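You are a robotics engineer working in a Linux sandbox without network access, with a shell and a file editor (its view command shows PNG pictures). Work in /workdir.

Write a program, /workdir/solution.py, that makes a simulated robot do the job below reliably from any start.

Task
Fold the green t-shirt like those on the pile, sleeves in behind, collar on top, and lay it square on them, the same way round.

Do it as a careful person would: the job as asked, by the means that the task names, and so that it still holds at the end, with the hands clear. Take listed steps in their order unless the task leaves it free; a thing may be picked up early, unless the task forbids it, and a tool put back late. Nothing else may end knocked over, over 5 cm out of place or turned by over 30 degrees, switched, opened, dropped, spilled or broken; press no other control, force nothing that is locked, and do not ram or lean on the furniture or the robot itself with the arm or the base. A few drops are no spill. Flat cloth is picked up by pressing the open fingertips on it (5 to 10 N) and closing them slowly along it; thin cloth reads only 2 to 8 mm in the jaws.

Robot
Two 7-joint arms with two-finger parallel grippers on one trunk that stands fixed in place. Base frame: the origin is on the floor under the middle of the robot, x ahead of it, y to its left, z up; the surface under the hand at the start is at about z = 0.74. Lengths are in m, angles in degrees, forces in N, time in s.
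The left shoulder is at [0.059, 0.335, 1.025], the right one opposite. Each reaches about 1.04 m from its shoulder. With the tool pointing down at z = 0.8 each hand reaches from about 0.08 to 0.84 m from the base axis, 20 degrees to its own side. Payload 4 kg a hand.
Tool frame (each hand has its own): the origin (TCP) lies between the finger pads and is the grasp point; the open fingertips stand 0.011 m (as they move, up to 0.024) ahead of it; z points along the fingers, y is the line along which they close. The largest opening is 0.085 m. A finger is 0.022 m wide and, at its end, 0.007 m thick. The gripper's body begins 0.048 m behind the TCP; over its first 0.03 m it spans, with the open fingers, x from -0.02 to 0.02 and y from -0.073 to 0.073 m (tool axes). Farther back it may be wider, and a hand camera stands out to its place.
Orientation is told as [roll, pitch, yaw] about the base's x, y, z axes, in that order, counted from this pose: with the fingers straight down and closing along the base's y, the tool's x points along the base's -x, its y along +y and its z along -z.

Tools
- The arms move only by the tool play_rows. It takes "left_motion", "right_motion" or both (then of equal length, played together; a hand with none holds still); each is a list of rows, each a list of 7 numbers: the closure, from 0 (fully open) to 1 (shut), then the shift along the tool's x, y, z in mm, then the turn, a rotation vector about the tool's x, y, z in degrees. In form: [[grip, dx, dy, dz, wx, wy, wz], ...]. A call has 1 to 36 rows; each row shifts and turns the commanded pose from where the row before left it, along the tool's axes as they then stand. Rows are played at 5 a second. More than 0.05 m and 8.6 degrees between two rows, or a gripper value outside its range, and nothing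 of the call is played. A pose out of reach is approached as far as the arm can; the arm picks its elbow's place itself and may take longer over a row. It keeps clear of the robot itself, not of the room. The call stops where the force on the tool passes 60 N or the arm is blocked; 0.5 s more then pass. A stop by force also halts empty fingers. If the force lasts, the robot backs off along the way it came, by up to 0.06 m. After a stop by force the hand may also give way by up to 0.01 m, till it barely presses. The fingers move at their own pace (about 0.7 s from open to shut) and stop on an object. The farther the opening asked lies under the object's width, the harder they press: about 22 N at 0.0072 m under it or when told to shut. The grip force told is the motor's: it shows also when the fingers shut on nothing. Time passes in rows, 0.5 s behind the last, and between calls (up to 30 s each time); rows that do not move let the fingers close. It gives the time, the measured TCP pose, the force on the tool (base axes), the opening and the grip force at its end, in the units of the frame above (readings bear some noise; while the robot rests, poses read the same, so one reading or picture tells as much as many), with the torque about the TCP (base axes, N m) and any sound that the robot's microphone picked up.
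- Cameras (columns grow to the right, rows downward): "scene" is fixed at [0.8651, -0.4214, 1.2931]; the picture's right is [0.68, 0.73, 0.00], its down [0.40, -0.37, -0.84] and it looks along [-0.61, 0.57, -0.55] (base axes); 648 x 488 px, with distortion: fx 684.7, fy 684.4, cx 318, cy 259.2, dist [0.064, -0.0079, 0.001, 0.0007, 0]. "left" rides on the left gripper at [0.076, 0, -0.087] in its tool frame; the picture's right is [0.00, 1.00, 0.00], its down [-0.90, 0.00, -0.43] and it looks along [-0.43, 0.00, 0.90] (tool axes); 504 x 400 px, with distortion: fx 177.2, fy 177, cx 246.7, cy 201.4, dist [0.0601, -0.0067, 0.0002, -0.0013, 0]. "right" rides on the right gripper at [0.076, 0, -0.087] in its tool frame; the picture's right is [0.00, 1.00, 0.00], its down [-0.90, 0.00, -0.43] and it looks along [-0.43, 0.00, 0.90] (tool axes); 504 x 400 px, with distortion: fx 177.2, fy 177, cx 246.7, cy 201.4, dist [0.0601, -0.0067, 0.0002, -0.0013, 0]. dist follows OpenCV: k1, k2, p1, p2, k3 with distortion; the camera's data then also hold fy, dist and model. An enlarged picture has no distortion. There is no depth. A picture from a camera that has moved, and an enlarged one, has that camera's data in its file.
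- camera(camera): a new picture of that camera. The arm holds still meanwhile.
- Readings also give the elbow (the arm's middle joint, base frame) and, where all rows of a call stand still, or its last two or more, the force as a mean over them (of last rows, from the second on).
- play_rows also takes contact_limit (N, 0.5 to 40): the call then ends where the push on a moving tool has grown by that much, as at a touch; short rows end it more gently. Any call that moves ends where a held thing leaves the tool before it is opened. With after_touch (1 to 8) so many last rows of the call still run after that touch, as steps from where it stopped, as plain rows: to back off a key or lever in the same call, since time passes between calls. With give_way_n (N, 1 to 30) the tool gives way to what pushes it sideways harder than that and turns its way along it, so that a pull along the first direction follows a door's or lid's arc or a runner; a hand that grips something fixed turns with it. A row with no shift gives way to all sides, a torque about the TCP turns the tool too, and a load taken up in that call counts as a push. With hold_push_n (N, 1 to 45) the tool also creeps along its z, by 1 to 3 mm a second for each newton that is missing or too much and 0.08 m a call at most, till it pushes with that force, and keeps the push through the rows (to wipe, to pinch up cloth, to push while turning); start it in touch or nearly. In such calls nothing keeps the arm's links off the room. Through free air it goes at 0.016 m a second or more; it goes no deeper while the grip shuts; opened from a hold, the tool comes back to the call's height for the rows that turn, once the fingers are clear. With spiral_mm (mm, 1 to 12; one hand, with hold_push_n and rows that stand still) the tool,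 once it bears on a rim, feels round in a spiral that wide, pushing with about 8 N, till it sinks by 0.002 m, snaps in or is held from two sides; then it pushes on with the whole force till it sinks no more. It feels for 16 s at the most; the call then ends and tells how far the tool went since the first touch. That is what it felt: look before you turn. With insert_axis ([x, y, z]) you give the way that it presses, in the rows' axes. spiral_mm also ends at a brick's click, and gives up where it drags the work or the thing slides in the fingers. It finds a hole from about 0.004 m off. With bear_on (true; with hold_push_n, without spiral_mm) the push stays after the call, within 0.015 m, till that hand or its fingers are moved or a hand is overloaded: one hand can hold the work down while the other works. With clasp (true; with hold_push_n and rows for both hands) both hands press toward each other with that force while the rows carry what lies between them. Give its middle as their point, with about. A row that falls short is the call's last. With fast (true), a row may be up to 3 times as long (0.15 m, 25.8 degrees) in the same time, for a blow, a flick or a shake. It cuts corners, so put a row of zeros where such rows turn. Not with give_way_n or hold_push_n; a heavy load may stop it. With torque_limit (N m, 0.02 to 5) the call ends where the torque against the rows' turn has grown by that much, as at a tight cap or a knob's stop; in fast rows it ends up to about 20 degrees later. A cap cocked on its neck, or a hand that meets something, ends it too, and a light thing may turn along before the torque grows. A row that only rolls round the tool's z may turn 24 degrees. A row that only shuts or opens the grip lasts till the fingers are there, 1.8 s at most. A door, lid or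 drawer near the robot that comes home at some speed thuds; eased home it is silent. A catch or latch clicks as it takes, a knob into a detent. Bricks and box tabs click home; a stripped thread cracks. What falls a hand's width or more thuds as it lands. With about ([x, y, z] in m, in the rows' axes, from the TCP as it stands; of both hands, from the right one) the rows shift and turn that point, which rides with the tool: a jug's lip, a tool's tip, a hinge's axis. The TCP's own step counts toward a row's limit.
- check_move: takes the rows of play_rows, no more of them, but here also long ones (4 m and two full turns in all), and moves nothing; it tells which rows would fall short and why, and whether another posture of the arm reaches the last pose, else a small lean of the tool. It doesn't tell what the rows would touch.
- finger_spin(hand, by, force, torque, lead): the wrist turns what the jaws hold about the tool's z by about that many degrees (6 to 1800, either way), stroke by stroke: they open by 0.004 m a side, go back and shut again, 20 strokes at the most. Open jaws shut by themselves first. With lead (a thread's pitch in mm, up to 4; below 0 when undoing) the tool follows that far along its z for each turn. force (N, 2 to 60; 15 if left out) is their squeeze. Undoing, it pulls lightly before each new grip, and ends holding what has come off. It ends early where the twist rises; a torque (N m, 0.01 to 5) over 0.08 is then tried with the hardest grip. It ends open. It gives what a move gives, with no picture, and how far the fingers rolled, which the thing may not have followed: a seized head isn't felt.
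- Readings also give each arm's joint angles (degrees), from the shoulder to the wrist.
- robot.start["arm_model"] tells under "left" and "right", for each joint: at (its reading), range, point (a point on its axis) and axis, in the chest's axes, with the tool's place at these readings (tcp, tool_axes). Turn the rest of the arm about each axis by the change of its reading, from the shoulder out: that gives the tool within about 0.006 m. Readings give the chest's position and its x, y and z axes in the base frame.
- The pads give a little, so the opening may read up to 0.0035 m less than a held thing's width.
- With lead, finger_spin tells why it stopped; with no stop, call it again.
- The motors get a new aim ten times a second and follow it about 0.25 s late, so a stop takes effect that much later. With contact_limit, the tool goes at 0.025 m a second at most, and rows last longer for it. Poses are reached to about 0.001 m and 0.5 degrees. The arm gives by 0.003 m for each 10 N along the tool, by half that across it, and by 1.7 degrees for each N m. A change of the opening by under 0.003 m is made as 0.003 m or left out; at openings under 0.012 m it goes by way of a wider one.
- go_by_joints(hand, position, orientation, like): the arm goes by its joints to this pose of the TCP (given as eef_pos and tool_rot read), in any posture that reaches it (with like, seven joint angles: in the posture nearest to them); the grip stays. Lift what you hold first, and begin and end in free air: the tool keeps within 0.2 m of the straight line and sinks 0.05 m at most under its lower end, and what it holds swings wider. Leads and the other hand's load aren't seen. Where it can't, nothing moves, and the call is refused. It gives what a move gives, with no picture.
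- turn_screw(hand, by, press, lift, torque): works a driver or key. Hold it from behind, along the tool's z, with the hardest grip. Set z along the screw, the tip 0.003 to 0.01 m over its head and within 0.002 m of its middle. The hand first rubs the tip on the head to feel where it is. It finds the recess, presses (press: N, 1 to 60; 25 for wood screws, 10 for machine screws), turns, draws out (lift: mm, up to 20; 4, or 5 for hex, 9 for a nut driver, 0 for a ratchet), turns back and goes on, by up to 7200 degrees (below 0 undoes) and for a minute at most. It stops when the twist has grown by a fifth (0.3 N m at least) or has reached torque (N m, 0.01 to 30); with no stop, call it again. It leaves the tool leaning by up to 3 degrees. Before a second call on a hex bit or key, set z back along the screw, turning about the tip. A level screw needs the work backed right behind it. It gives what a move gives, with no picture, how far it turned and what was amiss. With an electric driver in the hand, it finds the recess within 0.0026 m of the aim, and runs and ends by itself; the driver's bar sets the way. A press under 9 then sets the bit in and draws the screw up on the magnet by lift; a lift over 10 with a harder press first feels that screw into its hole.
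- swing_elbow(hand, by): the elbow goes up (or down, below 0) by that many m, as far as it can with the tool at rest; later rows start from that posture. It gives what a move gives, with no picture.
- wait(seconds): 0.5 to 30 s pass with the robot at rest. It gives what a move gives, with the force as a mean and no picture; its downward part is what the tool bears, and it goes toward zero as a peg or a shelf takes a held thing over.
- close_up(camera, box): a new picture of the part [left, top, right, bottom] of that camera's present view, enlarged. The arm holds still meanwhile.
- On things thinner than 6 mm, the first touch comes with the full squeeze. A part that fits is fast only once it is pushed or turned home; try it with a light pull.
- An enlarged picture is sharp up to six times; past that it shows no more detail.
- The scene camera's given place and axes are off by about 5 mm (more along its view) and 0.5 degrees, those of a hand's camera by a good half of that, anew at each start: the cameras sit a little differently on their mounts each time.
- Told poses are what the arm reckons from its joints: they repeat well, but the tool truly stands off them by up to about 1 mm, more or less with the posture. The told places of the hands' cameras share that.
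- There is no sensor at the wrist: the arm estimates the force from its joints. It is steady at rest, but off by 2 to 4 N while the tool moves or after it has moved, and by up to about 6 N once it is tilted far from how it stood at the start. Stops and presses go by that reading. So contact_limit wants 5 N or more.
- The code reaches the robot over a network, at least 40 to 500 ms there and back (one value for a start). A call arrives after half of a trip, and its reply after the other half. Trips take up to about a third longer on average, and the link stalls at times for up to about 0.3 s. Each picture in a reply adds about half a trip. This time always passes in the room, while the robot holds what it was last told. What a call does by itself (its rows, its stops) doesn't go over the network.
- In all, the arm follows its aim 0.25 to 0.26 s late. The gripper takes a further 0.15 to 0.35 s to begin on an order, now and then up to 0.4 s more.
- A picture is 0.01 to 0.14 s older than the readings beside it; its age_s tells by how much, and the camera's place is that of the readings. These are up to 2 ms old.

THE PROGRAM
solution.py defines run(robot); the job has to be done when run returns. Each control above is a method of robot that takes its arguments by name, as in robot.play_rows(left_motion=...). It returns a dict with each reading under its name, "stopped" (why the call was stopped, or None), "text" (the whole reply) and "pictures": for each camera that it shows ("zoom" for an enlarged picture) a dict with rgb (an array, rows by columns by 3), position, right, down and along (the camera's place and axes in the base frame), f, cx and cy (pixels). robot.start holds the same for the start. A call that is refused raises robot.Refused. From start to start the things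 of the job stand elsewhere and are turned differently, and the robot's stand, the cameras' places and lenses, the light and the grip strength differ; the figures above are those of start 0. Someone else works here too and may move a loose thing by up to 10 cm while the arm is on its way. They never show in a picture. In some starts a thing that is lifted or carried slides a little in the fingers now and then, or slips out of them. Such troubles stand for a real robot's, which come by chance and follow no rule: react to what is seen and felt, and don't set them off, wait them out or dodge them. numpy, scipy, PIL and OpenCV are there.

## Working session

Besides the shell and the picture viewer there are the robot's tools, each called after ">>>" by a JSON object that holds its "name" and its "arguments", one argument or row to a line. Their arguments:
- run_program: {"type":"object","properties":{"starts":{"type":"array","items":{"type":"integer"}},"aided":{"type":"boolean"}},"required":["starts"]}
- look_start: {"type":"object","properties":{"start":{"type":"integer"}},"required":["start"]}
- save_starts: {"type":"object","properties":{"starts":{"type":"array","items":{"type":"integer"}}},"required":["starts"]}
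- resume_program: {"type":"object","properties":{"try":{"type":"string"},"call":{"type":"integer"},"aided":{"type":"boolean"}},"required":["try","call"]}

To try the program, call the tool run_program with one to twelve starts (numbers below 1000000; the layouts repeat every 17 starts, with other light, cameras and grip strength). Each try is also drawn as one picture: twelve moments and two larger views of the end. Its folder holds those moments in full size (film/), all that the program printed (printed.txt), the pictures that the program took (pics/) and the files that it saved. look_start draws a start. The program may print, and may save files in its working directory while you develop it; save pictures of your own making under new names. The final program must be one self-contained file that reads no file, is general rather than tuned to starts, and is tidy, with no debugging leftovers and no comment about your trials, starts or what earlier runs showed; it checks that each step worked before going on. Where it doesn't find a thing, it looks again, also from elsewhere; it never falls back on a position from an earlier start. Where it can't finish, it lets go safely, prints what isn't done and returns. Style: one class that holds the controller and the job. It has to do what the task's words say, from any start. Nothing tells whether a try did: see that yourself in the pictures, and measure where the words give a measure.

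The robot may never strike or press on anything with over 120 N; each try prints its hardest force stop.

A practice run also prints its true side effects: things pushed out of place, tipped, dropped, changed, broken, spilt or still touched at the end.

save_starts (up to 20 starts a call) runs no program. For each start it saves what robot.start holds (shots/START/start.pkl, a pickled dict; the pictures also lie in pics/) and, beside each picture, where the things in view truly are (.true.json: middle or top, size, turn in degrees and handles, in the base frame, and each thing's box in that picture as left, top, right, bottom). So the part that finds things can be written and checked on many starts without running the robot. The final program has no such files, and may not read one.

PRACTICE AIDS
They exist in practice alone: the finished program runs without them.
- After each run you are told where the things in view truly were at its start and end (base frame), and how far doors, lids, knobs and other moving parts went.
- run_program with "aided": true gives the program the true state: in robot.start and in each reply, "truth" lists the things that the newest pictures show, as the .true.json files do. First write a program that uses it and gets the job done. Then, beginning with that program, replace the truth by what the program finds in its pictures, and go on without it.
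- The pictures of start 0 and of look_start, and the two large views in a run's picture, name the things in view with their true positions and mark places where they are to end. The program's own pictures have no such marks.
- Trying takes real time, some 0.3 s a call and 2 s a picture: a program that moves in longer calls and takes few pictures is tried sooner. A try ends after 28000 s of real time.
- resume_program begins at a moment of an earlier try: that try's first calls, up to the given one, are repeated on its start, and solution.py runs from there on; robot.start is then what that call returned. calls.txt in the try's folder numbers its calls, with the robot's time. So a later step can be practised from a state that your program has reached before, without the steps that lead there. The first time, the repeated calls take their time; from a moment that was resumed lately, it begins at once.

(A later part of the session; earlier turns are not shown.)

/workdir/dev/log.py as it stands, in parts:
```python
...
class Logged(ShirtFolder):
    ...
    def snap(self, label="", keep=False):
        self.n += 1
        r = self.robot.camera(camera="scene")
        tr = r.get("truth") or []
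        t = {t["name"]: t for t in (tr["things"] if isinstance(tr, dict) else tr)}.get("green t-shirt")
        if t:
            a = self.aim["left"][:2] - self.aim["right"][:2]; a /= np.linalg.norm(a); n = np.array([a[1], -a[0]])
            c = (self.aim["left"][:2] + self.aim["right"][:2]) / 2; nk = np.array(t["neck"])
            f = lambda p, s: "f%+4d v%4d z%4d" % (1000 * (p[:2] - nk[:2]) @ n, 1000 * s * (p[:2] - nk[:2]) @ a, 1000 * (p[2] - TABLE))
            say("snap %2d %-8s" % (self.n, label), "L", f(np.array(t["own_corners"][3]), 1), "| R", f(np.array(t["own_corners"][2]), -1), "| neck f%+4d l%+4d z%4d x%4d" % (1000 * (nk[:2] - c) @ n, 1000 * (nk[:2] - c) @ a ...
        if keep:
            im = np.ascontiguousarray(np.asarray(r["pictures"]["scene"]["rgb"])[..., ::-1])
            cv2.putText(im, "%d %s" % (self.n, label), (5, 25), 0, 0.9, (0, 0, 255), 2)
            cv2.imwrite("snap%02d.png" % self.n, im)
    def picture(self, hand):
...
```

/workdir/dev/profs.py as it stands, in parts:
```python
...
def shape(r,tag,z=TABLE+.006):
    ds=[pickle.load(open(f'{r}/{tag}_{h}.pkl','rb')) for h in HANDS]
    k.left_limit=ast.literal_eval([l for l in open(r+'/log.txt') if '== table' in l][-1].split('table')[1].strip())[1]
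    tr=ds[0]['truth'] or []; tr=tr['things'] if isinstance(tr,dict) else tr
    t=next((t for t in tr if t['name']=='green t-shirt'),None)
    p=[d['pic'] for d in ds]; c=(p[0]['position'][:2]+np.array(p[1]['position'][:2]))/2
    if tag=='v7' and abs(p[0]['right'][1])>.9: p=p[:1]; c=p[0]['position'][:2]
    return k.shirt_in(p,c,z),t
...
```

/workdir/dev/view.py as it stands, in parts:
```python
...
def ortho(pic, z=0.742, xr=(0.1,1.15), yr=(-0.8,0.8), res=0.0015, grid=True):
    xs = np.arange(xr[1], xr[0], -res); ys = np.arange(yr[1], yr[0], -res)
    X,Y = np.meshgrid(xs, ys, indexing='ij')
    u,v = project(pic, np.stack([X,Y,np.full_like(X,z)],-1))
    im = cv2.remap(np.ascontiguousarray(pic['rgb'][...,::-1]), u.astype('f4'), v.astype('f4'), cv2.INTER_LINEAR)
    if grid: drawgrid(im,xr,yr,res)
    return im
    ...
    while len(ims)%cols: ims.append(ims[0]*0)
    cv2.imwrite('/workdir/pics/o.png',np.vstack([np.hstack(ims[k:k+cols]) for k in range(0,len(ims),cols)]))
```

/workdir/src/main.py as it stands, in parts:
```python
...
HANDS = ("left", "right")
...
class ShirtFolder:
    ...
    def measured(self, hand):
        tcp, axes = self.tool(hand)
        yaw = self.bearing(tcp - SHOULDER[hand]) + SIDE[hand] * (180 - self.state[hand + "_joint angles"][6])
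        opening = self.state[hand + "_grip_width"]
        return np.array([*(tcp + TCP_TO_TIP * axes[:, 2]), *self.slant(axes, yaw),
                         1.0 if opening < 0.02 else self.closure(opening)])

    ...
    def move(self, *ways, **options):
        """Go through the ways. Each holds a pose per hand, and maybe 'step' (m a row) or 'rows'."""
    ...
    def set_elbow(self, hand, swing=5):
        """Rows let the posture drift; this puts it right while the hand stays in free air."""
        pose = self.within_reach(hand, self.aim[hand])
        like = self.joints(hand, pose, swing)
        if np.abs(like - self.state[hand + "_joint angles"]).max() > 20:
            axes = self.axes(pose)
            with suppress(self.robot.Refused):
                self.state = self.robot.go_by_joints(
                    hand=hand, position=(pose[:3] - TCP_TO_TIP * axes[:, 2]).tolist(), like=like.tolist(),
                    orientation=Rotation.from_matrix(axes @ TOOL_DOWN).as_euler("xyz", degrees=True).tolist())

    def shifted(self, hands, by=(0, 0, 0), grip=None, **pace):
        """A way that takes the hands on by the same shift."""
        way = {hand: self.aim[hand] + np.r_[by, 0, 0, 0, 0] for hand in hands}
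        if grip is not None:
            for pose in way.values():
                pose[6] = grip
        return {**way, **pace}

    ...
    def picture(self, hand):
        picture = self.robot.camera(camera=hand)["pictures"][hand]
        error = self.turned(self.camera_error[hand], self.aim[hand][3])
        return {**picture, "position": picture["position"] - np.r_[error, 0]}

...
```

```bash
cd /workdir; cat dev/expbase.py dev/elib.py | head -80; cat dev/mont.py; cat > dev/e60.py <<'E'
def run(robot):
    k = Logged(robot); k.state = robot.wait(seconds=0.5); k.aim = {h: k.measured(h) for h in HANDS}
    def show(label):
        s = k.state
        print(label, np.round(k.measured("right"), 3), s["right_contact_force"], s["right_grip_width"])
        for cam in ("right",):
            im = np.ascontiguousarray(np.asarray(robot.camera(camera=cam)["pictures"][cam]["rgb"])[..., ::-1])
            k.n += 1; cv2.putText(im, label, (5, 25), 0, 0.9, (0, 0, 255), 2); cv2.imwrite("snap%02d.png" % k.n, im)
        p = robot.camera(camera="scene")["pictures"]["scene"]
        ray = k.measured("right")[:3] - p["position"]; d = ray @ p["along"]
        u, v = p["cx"] + p["f"] * (ray @ p["right"]) / d, p["cy"] + p["f"] * (ray @ p["down"]) / d
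        v = min(v, 400)
        im = np.ascontiguousarray(np.asarray(robot.close_up(camera="scene", box=[int(u - 100), int(v - 80), int(u + 100), int(v + 80)])["pictures"]["zoom"]["rgb"])[..., ::-1])
        k.n += 1; cv2.imwrite("snap%02d.png" % k.n, cv2.resize(im, (504, 400)))
    show("held")
    h = ["right"]
    k.move(k.shifted(h, grip=0.0)); show("open")
    k.move(k.shifted(h, (0, 0, 0.02), step=0.015)); show("up20")
    k.move(k.shifted(h, (0, 0, 0.03), step=0.02)); show("up50")
    k.move(k.shifted(h, (0, 0, 0.03), step=0.02)); show("up80")
    k.move(k.shifted(h, (0, 0, 0.05), step=0.02)); show("up130")
E
(cat src/main.py dev/log.py dev/e60.py) > solution.py
```

```text
class Exp(Logged):
    n = 0
    def setup(self, table):
        self.wall, self.left_limit, self.right_limit, self.collar_x, *m = table; self.middle = np.array(m)
def shot(k, label, hand="right", other="left"):
    k.n += 1
    r = k.robot.camera(camera=hand)
    im = np.asarray(r["pictures"][hand]["rgb"])[130:330, 130:397, ::-1].astype("f4")
    im = np.ascontiguousarray(np.clip((im / np.percentile(im, 97)) ** .7 * 255, 0, 255).astype("u1"))
    im = cv2.resize(im, None, fx=2, fy=2, interpolation=cv2.INTER_CUBIC)
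    cv2.putText(im, "%d %s" % (k.n, label), (5, 25), 0, 0.9, (0, 0, 255), 2)
    cv2.imwrite("snap%02d.png" % k.n, im)
    tr = r.get("truth") or []
    t = {t["name"]: t for t in (tr["things"] if isinstance(tr, dict) else tr)}.get("green t-shirt")

def start(robot):
    k = Exp(robot); k.setup(TABLE_); k.tag = "x"
    if "right_eef_pos" not in k.state: k.state = robot.wait(seconds=0.5)
    return k
def corner(k, hand="right"):
    tr = k.robot.camera(camera=hand).get("truth") or []
    t = {t["name"]: t for t in (tr["things"] if isinstance(tr, dict) else tr)}.get("green t-shirt")
    return np.array(t["own_corners"][3])
def stuck(k, label, h=("right",)):
    a = corner(k); k.move(k.shifted(h, (0.0, 0.01, 0.045))); b = corner(k); shot(k, label)
    print("   ", label, "moved", np.round(b - a, 3))
    if b[2] - a[2] < 0.015: return False
    k.move(k.shifted(h, (0, -0.01, -0.045))); return True
def spun(k, d, h="right"): return {h: k.aim[h] + np.r_[0, 0, 0, d, 0, 0]}
def by(k, d, h="right", **p): return {h: k.aim[h] + np.array(d, float), **p}
def side(k, label, cam="left", hand="right", half=45):
    k.n += 1
    p = k.robot.camera(camera=cam)["pictures"][cam]
    d = k.measured(hand)[:3] + (0, 0, 0.005) - p["position"]; z = d @ p["along"]
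    u, v = p["f"] * (d @ p["right"]) / z + p["cx"], p["f"] * (d @ p["down"]) / z + p["cy"]
    H, W = p["rgb"].shape[:2]; u, v = np.clip(u, half * 4 / 3 + 1, W - half * 4 / 3 - 1), np.clip(v, half + 1, H - half - 1)
    im = np.asarray(k.robot.close_up(camera=cam, box=[int(u - half * 4 / 3), int(v - half), int(u + half * 4 / 3), int(v + half)])["pictures"]["zoom"]["rgb"])[..., ::-1].astype("f4")
    im = np.ascontiguousarray(np.clip((im / np.percentile(im, 97)) ** .6 * 255, 0, 255).astype("u1"))
    cv2.putText(im, "%d %s" % (k.n, label), (5, 25), 0, 0.9, (0, 0, 255), 2)
    cv2.imwrite("snap%02d.png" % k.n, im)
import sys, cv2, numpy as np, glob, os
def mont(files, cols=3, w=500, out='/workdir/pics/m.png'):
    ims=[]
    for f in files:
        im=cv2.imread(f); h=int(w*0.8)
        s=min(w/im.shape[1],h/im.shape[0]); im=cv2.resize(im,None,fx=s,fy=s,interpolation=cv2.INTER_AREA)
        m=np.percentile(im,99); im=np.clip((im/max(m,60.))**0.8*245,0,255).astype('u1')
        o=np.zeros((h,w,3),'u1'); o[:im.shape[0],:im.shape[1]]=im[:h,:w]
        cv2.putText(o,os.path.basename(f)[:-4],(4,14),0,.5,(0,255,255),1); ims.append(o)
    while len(ims)%cols: ims.append(ims[0]*0)
    cv2.imwrite(out,np.vstack([np.hstack(ims[k:k+cols]) for k in range(0,len(ims),cols)]))
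if __name__=='__main__':
    mont(sys.argv[3:], int(sys.argv[1]), int(sys.argv[2]))
```

>>> {"name": "resume_program", "arguments": {
  "try": "053_start193",
  "call": 62
}}

```text
start 193: the program ran to its end; ended at 151 s after 24 calls; force stops 0; side effects: none; picture: runs/054_start193/film.png
truly, at the start (base frame, m): green t-shirt middle [0.402, -0.023, 0.753], its own corners (two of the hem, then the upper outer ends) [[0.601, -0.244, 0.742], [0.594, 0.18, 0.741], [0.272, 0.23, 0.751], [0.296, -0.257, 0.777]], the middle of its top edge [0.265, -0.014, 0.742], 45% lying open; small martini glass middle [0.567, -0.395, 0.796], turned 90.0 degrees; carafe stopper middle [0.56, -0.468, 0.758], turned 90.0 degrees; small holder middle [0.56, -0.496, 0.746], turned -90.0 degrees; atomiser cap middle [0.56, -0.522, 0.764], turned 90.0 degrees; napkin middle [0.379, -0.495, 0.74], its own corners [[0.245, -0.359, 0.741], [0.241, -0.619, 0.742], [0.504, -0.626, 0.741], [0.508, -0.366, 0.741]], 100% lying open; folded green t-shirt middle [0.423, 0.426, 0.769], turned -89.0 degrees; folded green t-shirt middle [0.441, 0.431, 0.749], turned -91.0 degrees
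truly, at the end (base frame, m): green t-shirt middle [0.562, -0.105, 0.747], its own corners (two of the hem, then the upper outer ends) [[0.827, -0.063, 0.754], [0.868, -0.281, 0.759], [0.365, -0.316, 0.753], [0.379, -0.155, 0.755]], the middle of its top edge [0.261, -0.041, 0.742], 63% lying open
held [ 3.97000e-01 -6.90000e-02  7.62000e-01 -2.32229e+02  6.28600e+00
  6.90400e+00  1.00000e+00] [2.9, 0.9, 2.0] 0.0036
open [ 3.9700e-01 -6.9000e-02  7.6200e-01 -2.3213e+02  6.3530e+00  6.9760e+00
  2.0000e-03] [3.0, 0.7, 1.7] 0.0848
up20 [ 3.97000e-01 -6.90000e-02  7.82000e-01 -2.32122e+02  6.41400e+00
  6.89800e+00  0.00000e+00] [1.7, 0.8, 0.9] 0.0852
up50 [ 3.98000e-01 -7.00000e-02  8.12000e-01 -2.32623e+02  6.55300e+00
  6.90200e+00  0.00000e+00] [1.1, 0.7, -0.5] 0.0852
up80 [ 3.97000e-01 -6.90000e-02  8.42000e-01 -2.32122e+02  6.41400e+00
  6.89800e+00  2.00000e-03] [1.1, 0.3, 0.4] 0.0848
up130 [ 3.97000e-01 -6.90000e-02  8.91000e-01 -2.32256e+02  5.80600e+00
  7.03400e+00  0.00000e+00] [1.6, 0.5, 0.7] 0.0852
```

```bash
cd /workdir; python3 dev/mont.py 4 390 runs/054_start193/snap*.png
```

```text
(no output)
```

View /workdir/pics/m.png

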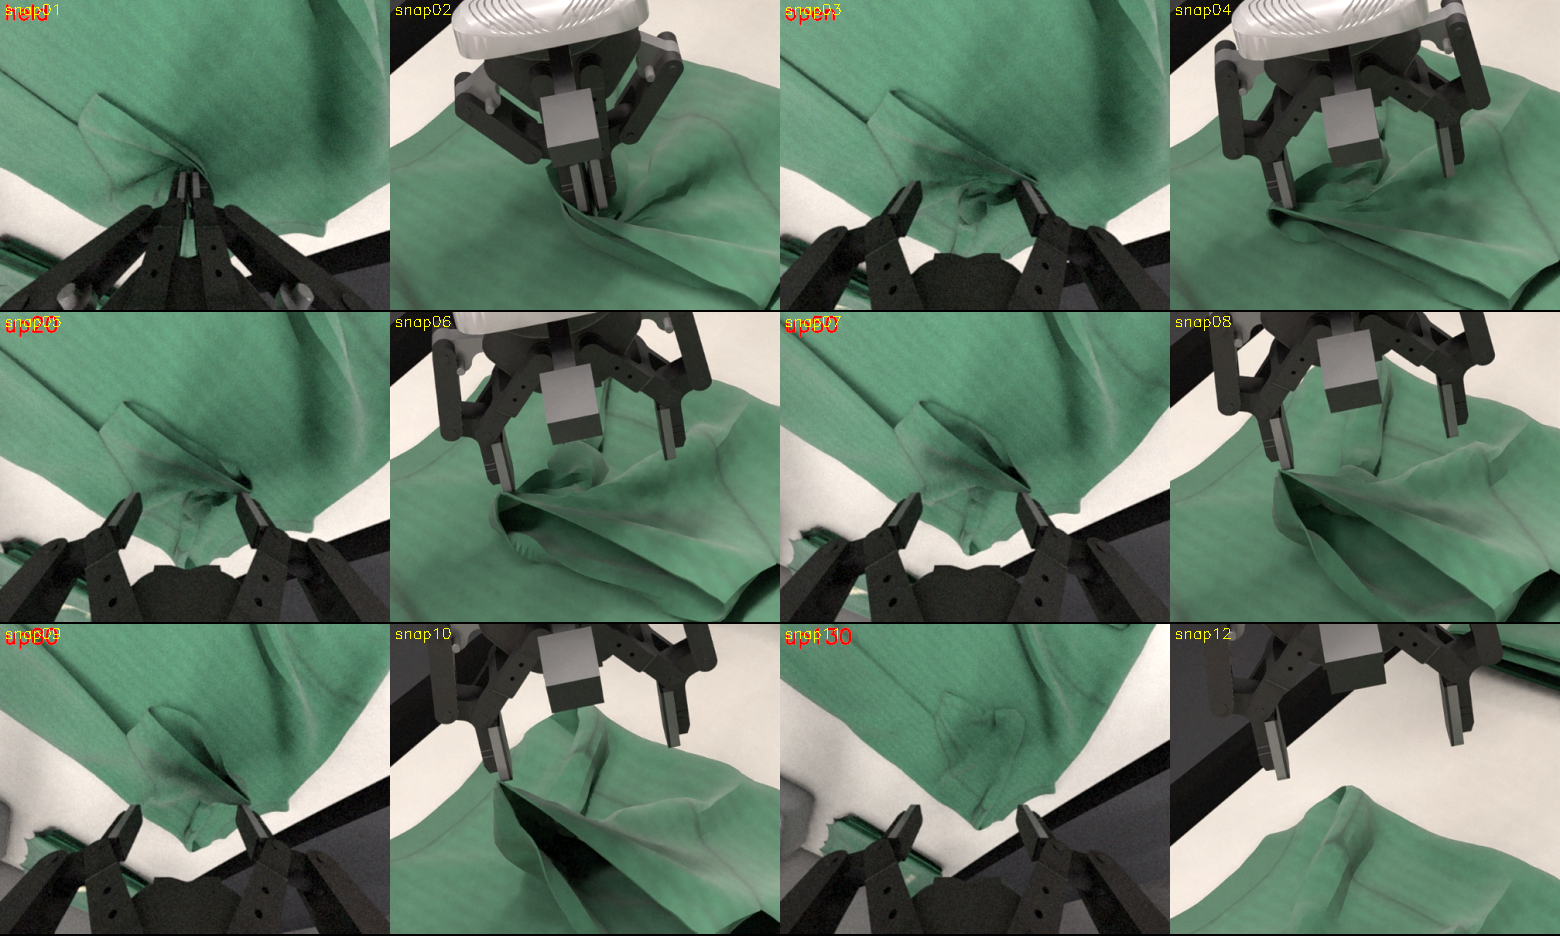

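```bash
cd /workdir; grep -l "stuck\|spun" dev/e*.py; for f in $(grep -l "stuck\|spun" dev/e[0-9]*.py); do echo "--- $f"; cat $f; done | cut -c1-220 | head -90; ls runs | cut -c1-3 | uniq -c | tail -32 | tr '\n' ' '; find runs -name "rel*.pkl" | wc -l
```

```text
dev/e30.py
dev/elib.py
dev/ex.py
--- dev/e30.py
def shot(k, label, hand="right", other="left"):
    k.n += 1
    r = k.robot.camera(camera=hand)
    im = np.asarray(r["pictures"][hand]["rgb"])[130:330, 130:397, ::-1].astype("f4")
    im = np.ascontiguousarray(np.clip((im / np.percentile(im, 97)) ** .7 * 255, 0, 255).astype("u1"))
    im = cv2.resize(im, None, fx=2, fy=2, interpolation=cv2.INTER_CUBIC)
    cv2.putText(im, "%d %s" % (k.n, label), (5, 25), 0, 0.9, (0, 0, 255), 2)
    cv2.imwrite("snap%02d.png" % k.n, im)
    tr = r.get("truth") or []
    t = {t["name"]: t for t in (tr["things"] if isinstance(tr, dict) else tr)}.get("green t-shirt")

def start(robot):
    k = Exp(robot); k.setup(TABLE_); k.tag = "x"
    if "right_eef_pos" not in k.state: k.state = robot.wait(seconds=0.5)
    return k
def corner(k, hand="right"):
    tr = k.robot.camera(camera=hand).get("truth") or []
    t = {t["name"]: t for t in (tr["things"] if isinstance(tr, dict) else tr)}.get("green t-shirt")
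    return np.array(t["own_corners"][3])
def stuck(k, label, h=("right",)):
    a = corner(k); k.move(k.shifted(h, (0.0, 0.01, 0.045))); b = corner(k); shot(k, label)
    print("   ", label, "moved", np.round(b - a, 3))
    if b[2] - a[2] < 0.015: return False
    k.move(k.shifted(h, (0, -0.01, -0.045))); return True
def spun(k, d, h="right"): return {h: k.aim[h] + np.r_[0, 0, 0, d, 0, 0]}
def by(k, d, h="right", **p): return {h: k.aim[h] + np.array(d, float), **p}
def side(k, label, cam="left", hand="right", half=45):
    k.n += 1
    p = k.robot.camera(camera=cam)["pictures"][cam]
    d = k.measured(hand)[:3] + (0, 0, 0.005) - p["position"]; z = d @ p["along"]
    u, v = p["f"] * (d @ p["right"]) / z + p["cx"], p["f"] * (d @ p["down"]) / z + p["cy"]
    im = np.asarray(k.robot.close_up(camera=cam, box=[int(u - half * 4 / 3), int(v - half), int(u + half * 4 / 3), int(v + half)])["pictures"]["zoom"]["rgb"])[..., ::-1].astype("f4")
    im = np.ascontiguousarray(np.clip((im / np.percentile(im, 97)) ** .6 * 255, 0, 255).astype("u1"))
    cv2.putText(im, "%d %s" % (k.n, label), (5, 25), 0, 0.9, (0, 0, 255), 2)
    cv2.imwrite("snap%02d.png" % k.n, im)
def edges(k, label):
    m, al = np.array([0.692, 0.019]), np.array([0.995, -0.096]); out = k.turned(al, 90)
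    s = k.shirt_in([Logged.picture(k, "left")], m); c = m - 0.42 * al
    print(label, [int(1000 * (ShirtFolder.edge_at(k, s, c + d * al, out) - 0.139)) for d in (0.07, 0.11, 0.15, 0.19, 0.3, 0.4, 0.5)], corner(k, "left"))
     12 023      12 024       1 025       1 026      12 027      12 028       1 029       1 030       1 031       1 032       1 033       1 034       1 035       1 036      12 037       1 038      12 039       1 040       1 041       1 042      12 043       1 044       1 045       1 046       1 047       1 048      12 049       1 050       1 051      12 052      12 053       1 054 578
```

```bash
cd /workdir; cat dev/final.py | head -40; cat runs/053_start191/pics/057_left.json 2>/dev/null | head -c 600; ls runs/053_start191/pics/*.png | xargs -n1 basename | tr '\n' ' '
```

```text
"""final.py RUN [RUN..]: last picture over the pile, with the bare pile's outline (white) from the picture before."""
import sys; sys.path[:0]=['/workdir/dev','/workdir/src']
from view import *
import glob, json, os, re
def pics(run):
    out=[]
    for f in sorted(glob.glob(f'{run}/pics/*_left.json')):
        j=json.load(open(f)); j=j.get('camera',j)
        p={k:(np.array(v,float) if isinstance(v,list) else v) for k,v in j.items()}; p['rgb']=cv2.imread(f[:-4]+'png')[...,::-1]; p['name']=os.path.basename(f)
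        out.append(p)
    return out
def mask(im):
    im=cv2.GaussianBlur(im.astype('f4'),(0,0),1.5); w=np.percentile(im.reshape(-1,3),93,axis=0); b,g,r=np.moveaxis(im/w,2,0)
    m=((g-r>0.09*(g+r+0.25))&(g>b)).astype('u1'); c,_=cv2.findContours(m,cv2.RETR_EXTERNAL,cv2.CHAIN_APPROX_NONE)
    return max(c,key=cv2.contourArea)
if __name__=='__main__':
    runs=[r for a in sys.argv[1:] for r in sorted(glob.glob(f'/workdir/runs/{a}*'))]
    ims=[]; res=0.0011
    for r in runs:
        P=[p for p in pics(r) if 'dist' in p]; last=P[-1]; c=last['position'][:2]+(-0.031,0)
        if not glob.glob(r+'/v9_left.pkl') and glob.glob(r+'/log.txt') and 'Traceback' in open(r+'/log.txt').read(): continue
        prev=[p for p in P[:-1] if np.linalg.norm(p['position']-last['position'])<0.05]
        if not prev: print(r,'no pile picture'); continue
        kw=dict(xr=(c[0]-0.23,c[0]+0.23),yr=(c[1]-0.2,c[1]+0.2),res=res,grid=False)
        a=ortho(prev[-1],0.774,**kw); b=ortho(last,0.795,**kw); ca,cb=mask(a),mask(b)
        b=np.clip((b/np.percentile(b,95))**0.7*240,0,255).astype('u1')
        cv2.drawContours(b,[ca],0,(255,255,255),1)
        (x,y),(w,h),t=cv2.minAreaRect(ca)
        if t>45: t-=90
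        if t<-45: t+=90
        R=np.array([[np.cos(np.radians(t)),np.sin(np.radians(t))],[-np.sin(np.radians(t)),np.cos(np.radians(t))]])
        A=(ca[:,0]-(x,y))@R.T*res*1000; B=(cb[:,0]-(x,y))@R.T*res*1000
        d=[A[:,0].min()-B[:,0].min(),B[:,0].max()-A[:,0].max(),A[:,1].min()-B[:,1].min(),B[:,1].max()-A[:,1].max()]
        txt='L%+d R%+d far%+d near%+d'%tuple(d); txt2='%dx%d (%dx%d)'%(*np.ptp(B,axis=0),*np.ptp(A,axis=0))
        name=os.path.basename(r); print(name,txt,txt2)
        for i,s in enumerate((name+' '+txt2,txt)): cv2.putText(b,s,(3,14+i*395),0,.45,(0,0,255),1,cv2.LINE_AA)
        ims.append(b[:415,:360])
    cols=4 if len(ims)>6 or len(ims)==4 else min(3,len(ims))
    if len(ims)>8: cols=(len(ims)+1)//2; ims=[cv2.resize(i,None,fx=260/360*6/cols if cols>4 else 1,fy=260/360*6/cols,interpolation=cv2.INTER_AREA) for i in ims]
    while len(ims)%cols: ims.append(ims[0]*0)
{"position": [0.556, 0.1289, 1.257], "right": [-0.9962, 0.0003, -0.087], "down": [-0.0355, 0.9115, 0.4098], "along": [0.0793, 0.4113, -0.9081], "f": 177.2, "cx": 246.7, "cy": 201.4, "fy": 177.0, "dist": [0.0601, -0.0067, 0.0002, -0.0013, 0], "model": "radial", "age_s": 0.071}000_left.png 000_right.png 000_scene.png 004_left.png 005_right.png 007_left.png 010_left.png 011_right.png 013_left.png 014_right.png 017_left.png 018_right.png 020_left.png 023_left.png 024_right.png 037_left.png 038_right.png 041_left.png 043_left.png 057_left.png 058_right.png 074_left.png 077_left.png 080_left.png 087_left.png 088_right.png 103_right.png 106_right.png 109_right.png 115_left.png 116_right.png 124_right.png 129_left.png 131_left.png 133_left.png 146_left.png 148_left.png 
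```

```bash
cd /workdir; cat dev/view.py | head -50; cat > dev/seq.py <<'E'
"""seq.py RUN_start.. : top views of the stages of plain runs"""
import sys; sys.path[:0]=['/workdir/dev','/workdir/src']
from view import *
import glob, json, os
def load(run):
    out=[]
    for f in sorted(glob.glob(f'{run}/pics/*_left.json')+glob.glob(f'{run}/pics/*_right.json')):
        j=json.load(open(f)); p={k:(np.array(v,float) if isinstance(v,list) else v) for k,v in j.items()}
        if 'dist' not in p: continue
        p['rgb']=cv2.imread(f[:-4]+'png')[...,::-1]; p['name']=os.path.basename(f)[:-5]; p['n']=int(p['name'][:3]); p['hand']=p['name'][4:]
        out.append(p)
    return out
def pairs(P): return [(a,b) for a,b in zip(P,P[1:]) if a['hand']=='left' and b['hand']=='right' and b['n']==a['n']+1 and abs(a['position'][2]-1.257)<0.02]
def norm(b): return np.clip((b/np.percentile(b.reshape(-1,3),95,axis=0).clip(1))**0.7*240,0,255).astype('u1')
if __name__=='__main__':
    rows=[]
    for r in [r for a in sys.argv[1:] for r in sorted(glob.glob(f'/workdir/runs/{a}*'))]:
        P=load(r); pr=[p for p in pairs(P) if p[0]['n']>50]
        y=(pr[0][0]['position'][1]+pr[0][1]['position'][1])/2; x=pr[0][0]['position'][0]
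        kw=dict(xr=(x-0.35,x+0.42),yr=(y-0.34,y+0.34),res=0.0022,grid=False); ims=[]
        for a,b in [pr[0],pr[-2],pr[-1]]:
            A,B=norm(ortho(a,0.746,**kw)),norm(ortho(b,0.746,**kw)); w=A.shape[1]//2; A[:,w:]=B[:,w:]; ims.append(A)
        pk=[p for p in P if p['n']>pr[-1][1]['n'] and p['hand']=='left']
        ims.append(norm(ortho(pk[0],0.755,**kw)))
        c=pk[-1]['position'][:2]; ims.append(norm(ortho(pk[-1],0.795,xr=(c[0]-0.35,c[0]+0.42),yr=(c[1]-0.34,c[1]+0.34),res=0.0022,grid=False)))
        row=np.hstack(ims); cv2.putText(row,os.path.basename(r),(3,14),0,.5,(0,0,255),1,cv2.LINE_AA); rows.append(row)
    cv2.imwrite('/workdir/pics/o.png',np.vstack(rows))
E
python3 dev/seq.py 053_start191 053_start194 053_start197 053_start189
```

```text
import numpy as np, cv2, pickle, sys
def project(pic, P):
    d = np.asarray(P, float) - pic['position']
    z = d @ pic['along']; x = d @ pic['right'] / z; y = d @ pic['down'] / z
    ok = z > 0.01
    if 'dist' in pic:
        k1,k2,p1,p2,k3 = pic['dist']; r2 = x*x+y*y
        ok = ok & (r2 < 3.6)
        s = 1+k1*r2+k2*r2*r2+k3*r2**3
        x, y = x*s+2*p1*x*y+p2*(r2+2*x*x), y*s+p1*(r2+2*y*y)+2*p2*x*y
    u = pic['f']*x+pic['cx']; v = pic.get('fy',pic['f'])*y+pic['cy']
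    return np.where(ok,u,-1), np.where(ok,v,-1)
def ortho(pic, z=0.742, xr=(0.1,1.15), yr=(-0.8,0.8), res=0.0015, grid=True):
    xs = np.arange(xr[1], xr[0], -res); ys = np.arange(yr[1], yr[0], -res)
    X,Y = np.meshgrid(xs, ys, indexing='ij')
    u,v = project(pic, np.stack([X,Y,np.full_like(X,z)],-1))
    im = cv2.remap(np.ascontiguousarray(pic['rgb'][...,::-1]), u.astype('f4'), v.astype('f4'), cv2.INTER_LINEAR)
    if grid: drawgrid(im,xr,yr,res)
    return im
def drawgrid(im,xr,yr,res):
    o=im.copy()
    for x in np.arange(np.ceil(xr[0]*10),xr[1]*10):
        r=int(round((xr[1]-x/10)/res)); cv2.line(o,(0,r),(im.shape[1],r),(0,255,255),1); cv2.putText(im,'%.1f'%(x/10),(2,r-2),0,.4,(0,255,255),1)
    for y in np.arange(np.ceil(yr[0]*10),yr[1]*10):
        c=int(round((yr[1]-y/10)/res)); cv2.line(o,(c,0),(c,im.shape[0]),(0,255,255),1); cv2.putText(im,'%.1f'%(y/10),(c+2,12),0,.4,(0,255,255),1)
    im[:]=cv2.addWeighted(im,.8,o,.2,0)
def load(p): return pickle.load(open(p,'rb'))['pic']
def both(run, tag, xr=(0.15,1.05), yr=(-0.5,0.65), res=0.0013, z=0.745, grid=True):
    """stitch: each pixel from the camera that sees it best"""
    import os
    xs = np.arange(xr[1], xr[0], -res); ys = np.arange(yr[1], yr[0], -res)
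    X,Y = np.meshgrid(xs, ys, indexing='ij'); P=np.stack([X,Y,np.full_like(X,z)],-1)
    best=np.full(X.shape,1e9); out=np.zeros(X.shape+(3,),'u1')
    for c in ('left','right'):
        f=f'/workdir/runs/{run}/{tag}_{c}.pkl'
        if not os.path.exists(f): continue
        pic=load(f); u,v=project(pic,P); im=ortho(pic,z,xr,yr,res,False)
        m=np.percentile(pic['rgb'],97); im=np.clip((im/max(m,50.))**0.8*235,0,255).astype('u1')
        H,W=pic['rgb'].shape[:2]
        cost=np.linalg.norm(P[...,:2]-pic['position'][:2],axis=-1)+10*(v>215+np.abs(u-pic['cx'])*0.55)+100*((u<0)|(u>W-1)|(v<0)|(v>H-1))
        s=cost<best; out[s]=im[s]; best[s]=cost[s]
    if grid: drawgrid(out,xr,yr,res)
    cv2.putText(out,run.replace('start','')+' '+tag,(30,26),0,.5,(0,0,0),1,cv2.LINE_AA)
    return out
if __name__=='__main__':
    run=sys.argv[1]; tags=sys.argv[2:]
    res=0.0013 if len(tags)==1 else 0.0017 if len(tags)<=4 else 0.0024
    ims=[both(run,t,res=res) for t in tags]; cols=1 if len(ims)==1 else 2 if len(ims)<=4 else 3
    while len(ims)%cols: ims.append(ims[0]*0)
    cv2.imwrite('/workdir/pics/o.png',np.vstack([np.hstack(ims[k:k+cols]) for k in range(0,len(ims),cols)]))
```

View /workdir/pics/o.png

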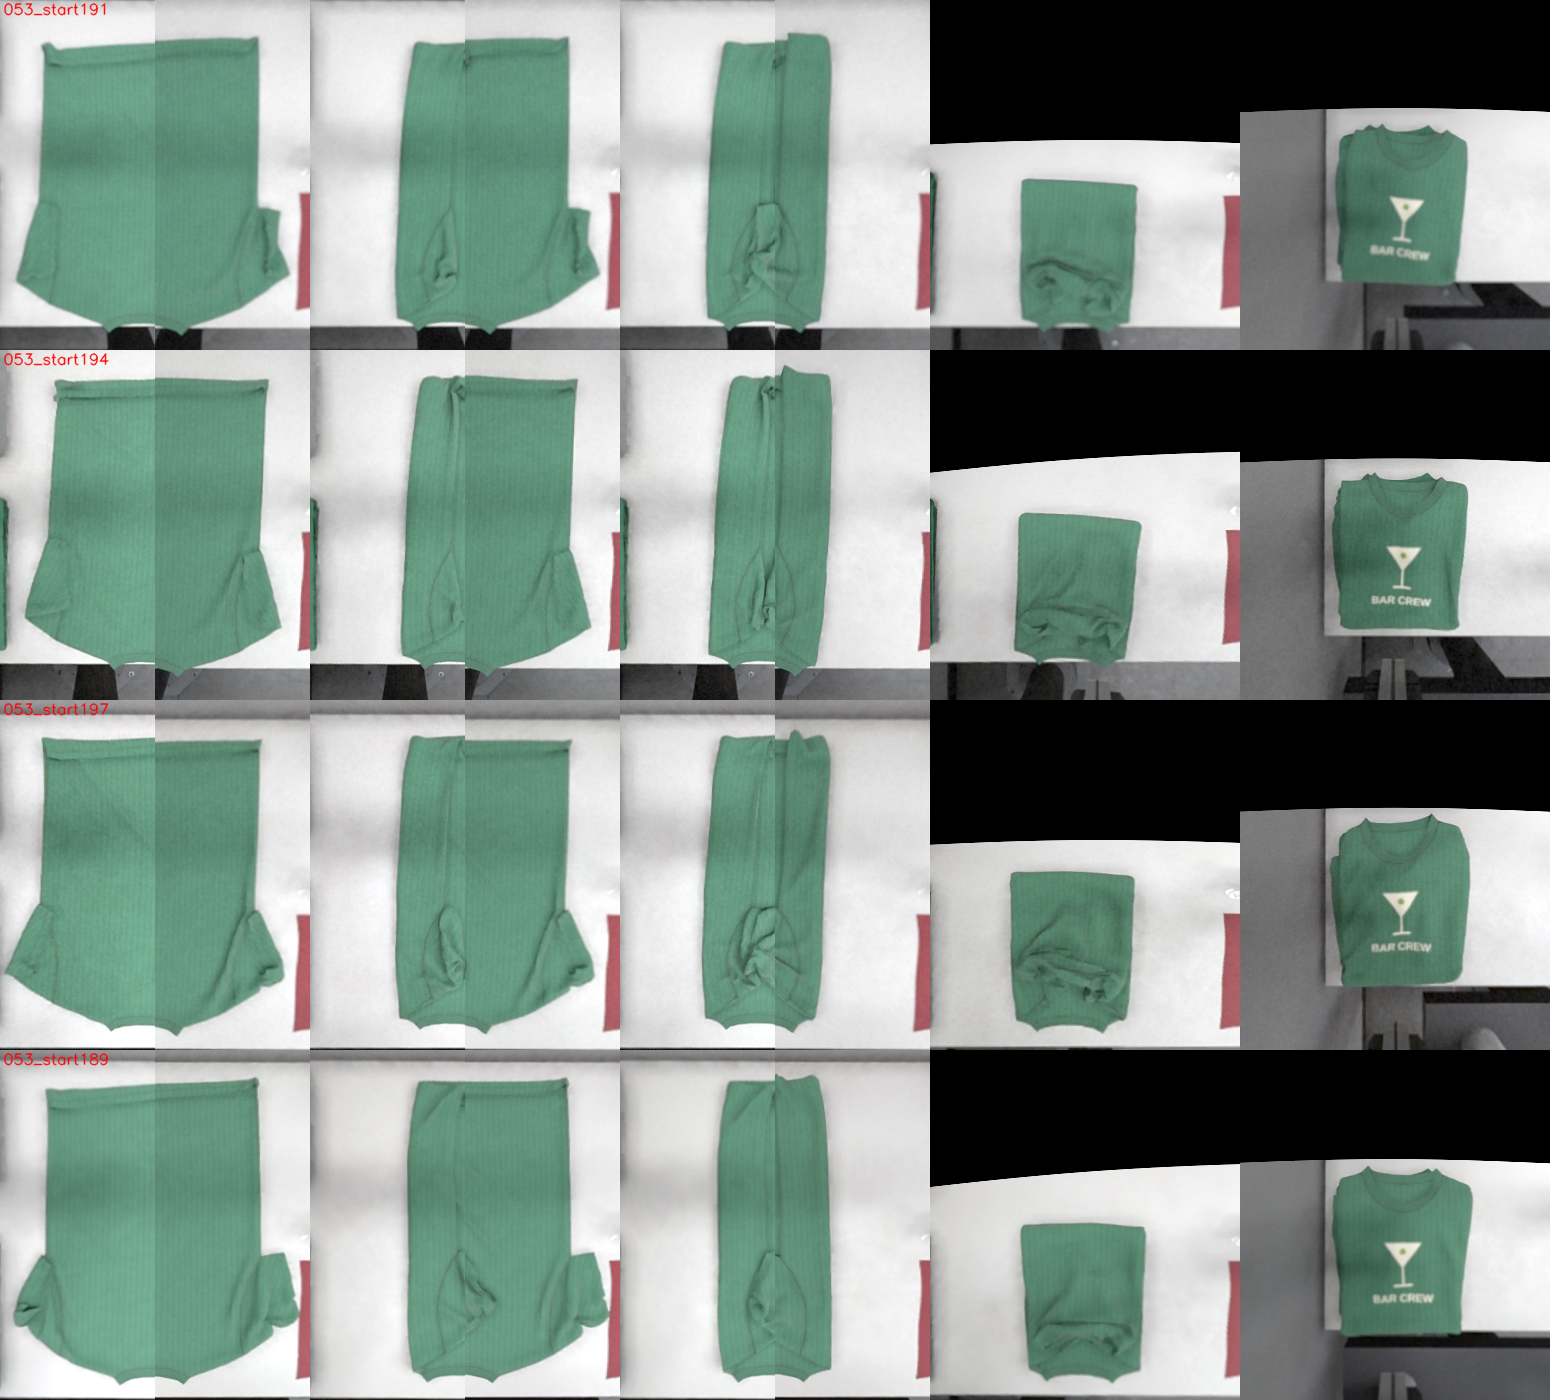

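```bash
cd /workdir; cat dev/skew.py; cat dev/fake.py | head -20
```

```text
import sys; sys.path[:0]=['/workdir/src','/workdir/dev']
from profs import *
def lin(p,m,al,lanes):
    e=[k.edge_at(p,m,al,a) for a in lanes]; s,o=np.polyfit(lanes,e,1); return -np.degrees(np.arctan(s)),o
A=[]
for r in [r for a in sys.argv[1:] for r in sorted(glob.glob(f'/workdir/runs/{a}*'))]:
    if not os.path.exists(r+'/v10_left.pkl'): continue
    L=open(r+'/log.txt').read().split('\n')
    pile=[ast.literal_eval(l.split('measure_pile')[1].strip()) for l in L if '== measure_pile' in l][-2]
    pc,pa=np.array(pile['centre']),np.array(pile['along'])
    p,_=shape(r,'v7',TABLE+.015); o=k.outline(p); m,al=o['centre'],o['along']
    fold,far=lin(p,m,al,np.linspace(-.1,.1,11))
    ac=k.turned(al,90); u=(p-m)@al; v=(p-m)@ac
    mid=lambda x:(v[abs(u-x)<.01].max()+v[abs(u-x)<.01].min())/2
    tips=[k.corner(p[(v*s>0.03)&(v*s<.11)],-al) for s in (1,-1)]; tm=(np.mean(tips,0)-m); ta=k.bearing(tips[0]-tips[1])-90-k.bearing(al)
    pic=pickle.load(open(r+'/v10_left.pkl','rb'))['pic']; view=k.top_view([pic],pile['top']+.025); mask=k.garment_at(view,pc)
    inside = cv2.erode(mask.astype(np.uint8), np.ones((15, 15), np.uint8)) > 0
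    light = k.points(inside & (view[..., 0] > 0.2 + np.median(view[mask, 0])))
    q=np.column_stack([(light-pc)@pa,(light-pc)@k.turned(pa,90)]); u0=q[:,0].max()
    bowl=q[q[:,0]>u0-.05]; text=q[q[:,0]<u0-.092]
    tang=-np.degrees(np.arctan(np.polyfit(text[:,1],text[:,0],1)[0])); tc=(text[:,1].max()+text[:,1].min())/2
    f=k.points(k.garment_at(k.top_view([pic],pile['top']+.012),pc)); nang,near=lin(f,pc,-pa,np.linspace(-.1,.1,11))
    fu=(f-pc)@pa; fv=(f-pc)@k.turned(pa,90); sh=(fu>.05)&(fu<.13)
    row=[pc[0]*1000,pc[1]*1000,k.bearing(al)*10,fold*10,ta*10,mid(.12)*1000,mid(-.1)*1000,tm@ac*1000,o['length']*1000, tang*10,nang*10,bowl[:,1].mean()*1000,tc*1000,bowl[:,0].mean()*1000,fv[sh].max()*1000,fv[sh].min()*1000,fu.max()*1000,fu.min()*1000,np.ptp(fu)*1000]; A.append(row)
    F='pile%4d%4d | al%+4d fold%+4d tips%+4d mid%+3d%+3d neck%+4d len%4d | text%+4d near%+4d bowl%+4d txt%+4d bx%3d sh%4d%5d far%4d near%5d len%4d'
    print('%-8s'%r.split('/')[-1].replace('start',''),F%tuple(row))
A=np.array(A); print('mean    ',F%tuple(A.mean(0))); print('sd      ',F%tuple(A.std(0))); np.save('/tmp/skew.npy',A)
"""Kinematic stand-in: least-norm IK, reports joint margins and clearances."""
import numpy as np, pickle
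from scipy.spatial.transform import Rotation as Rot
S0=pickle.load(open('/workdir/shots/0/start.pkl','rb'))
DOWN=np.diag([-1.,1,-1]); HANDS=('left','right')
def rv(a,t):
    K=np.array([[0,-a[2],a[1]],[a[2],0,-a[0]],[-a[1],a[0],0]]); return np.eye(3)+np.sin(t)*K+(1-np.cos(t))*K@K
M={h:dict(axis=[np.array(a)/np.linalg.norm(a) for a in S0['arm_model'][h]['axis']],point=np.array(S0['arm_model'][h]['point']),at=np.array(S0['arm_model'][h]['at']),tcp=np.array(S0['arm_model'][h]['tcp']),ax=np.array(S0['arm_model'][h]['tool_axes']).T,rg=np.array(S0['arm_model'][h]['range'])) for h in HANDS}
def fk(h,q):
    m=M[h]; R=np.eye(3); t=np.array(S0['chest position'],float); P=[];A=[]
    for i in range(7):
        a=m['axis'][i]; p=m['point'][i]; P.append(R@p+t); A.append(R@a)
        Q=rv(a,np.radians(q[i]-m['at'][i])); t=t+R@(p-Q@p); R=R@Q
    return R@m['tcp']+t,R@m['ax'],np.array(P),np.array(A)
def ik(h,q,p,R,n=12):
    q=q.copy(); rg=M[h]['rg']
    for _ in range(n):
        a,B,P,A=fk(h,q); e=np.r_[p-a,0.3*Rot.from_matrix(R@B.T).as_rotvec()]
        if np.linalg.norm(e)<2e-4: break
        J=np.vstack([np.cross(A,a-P).T,0.3*A.T])
```

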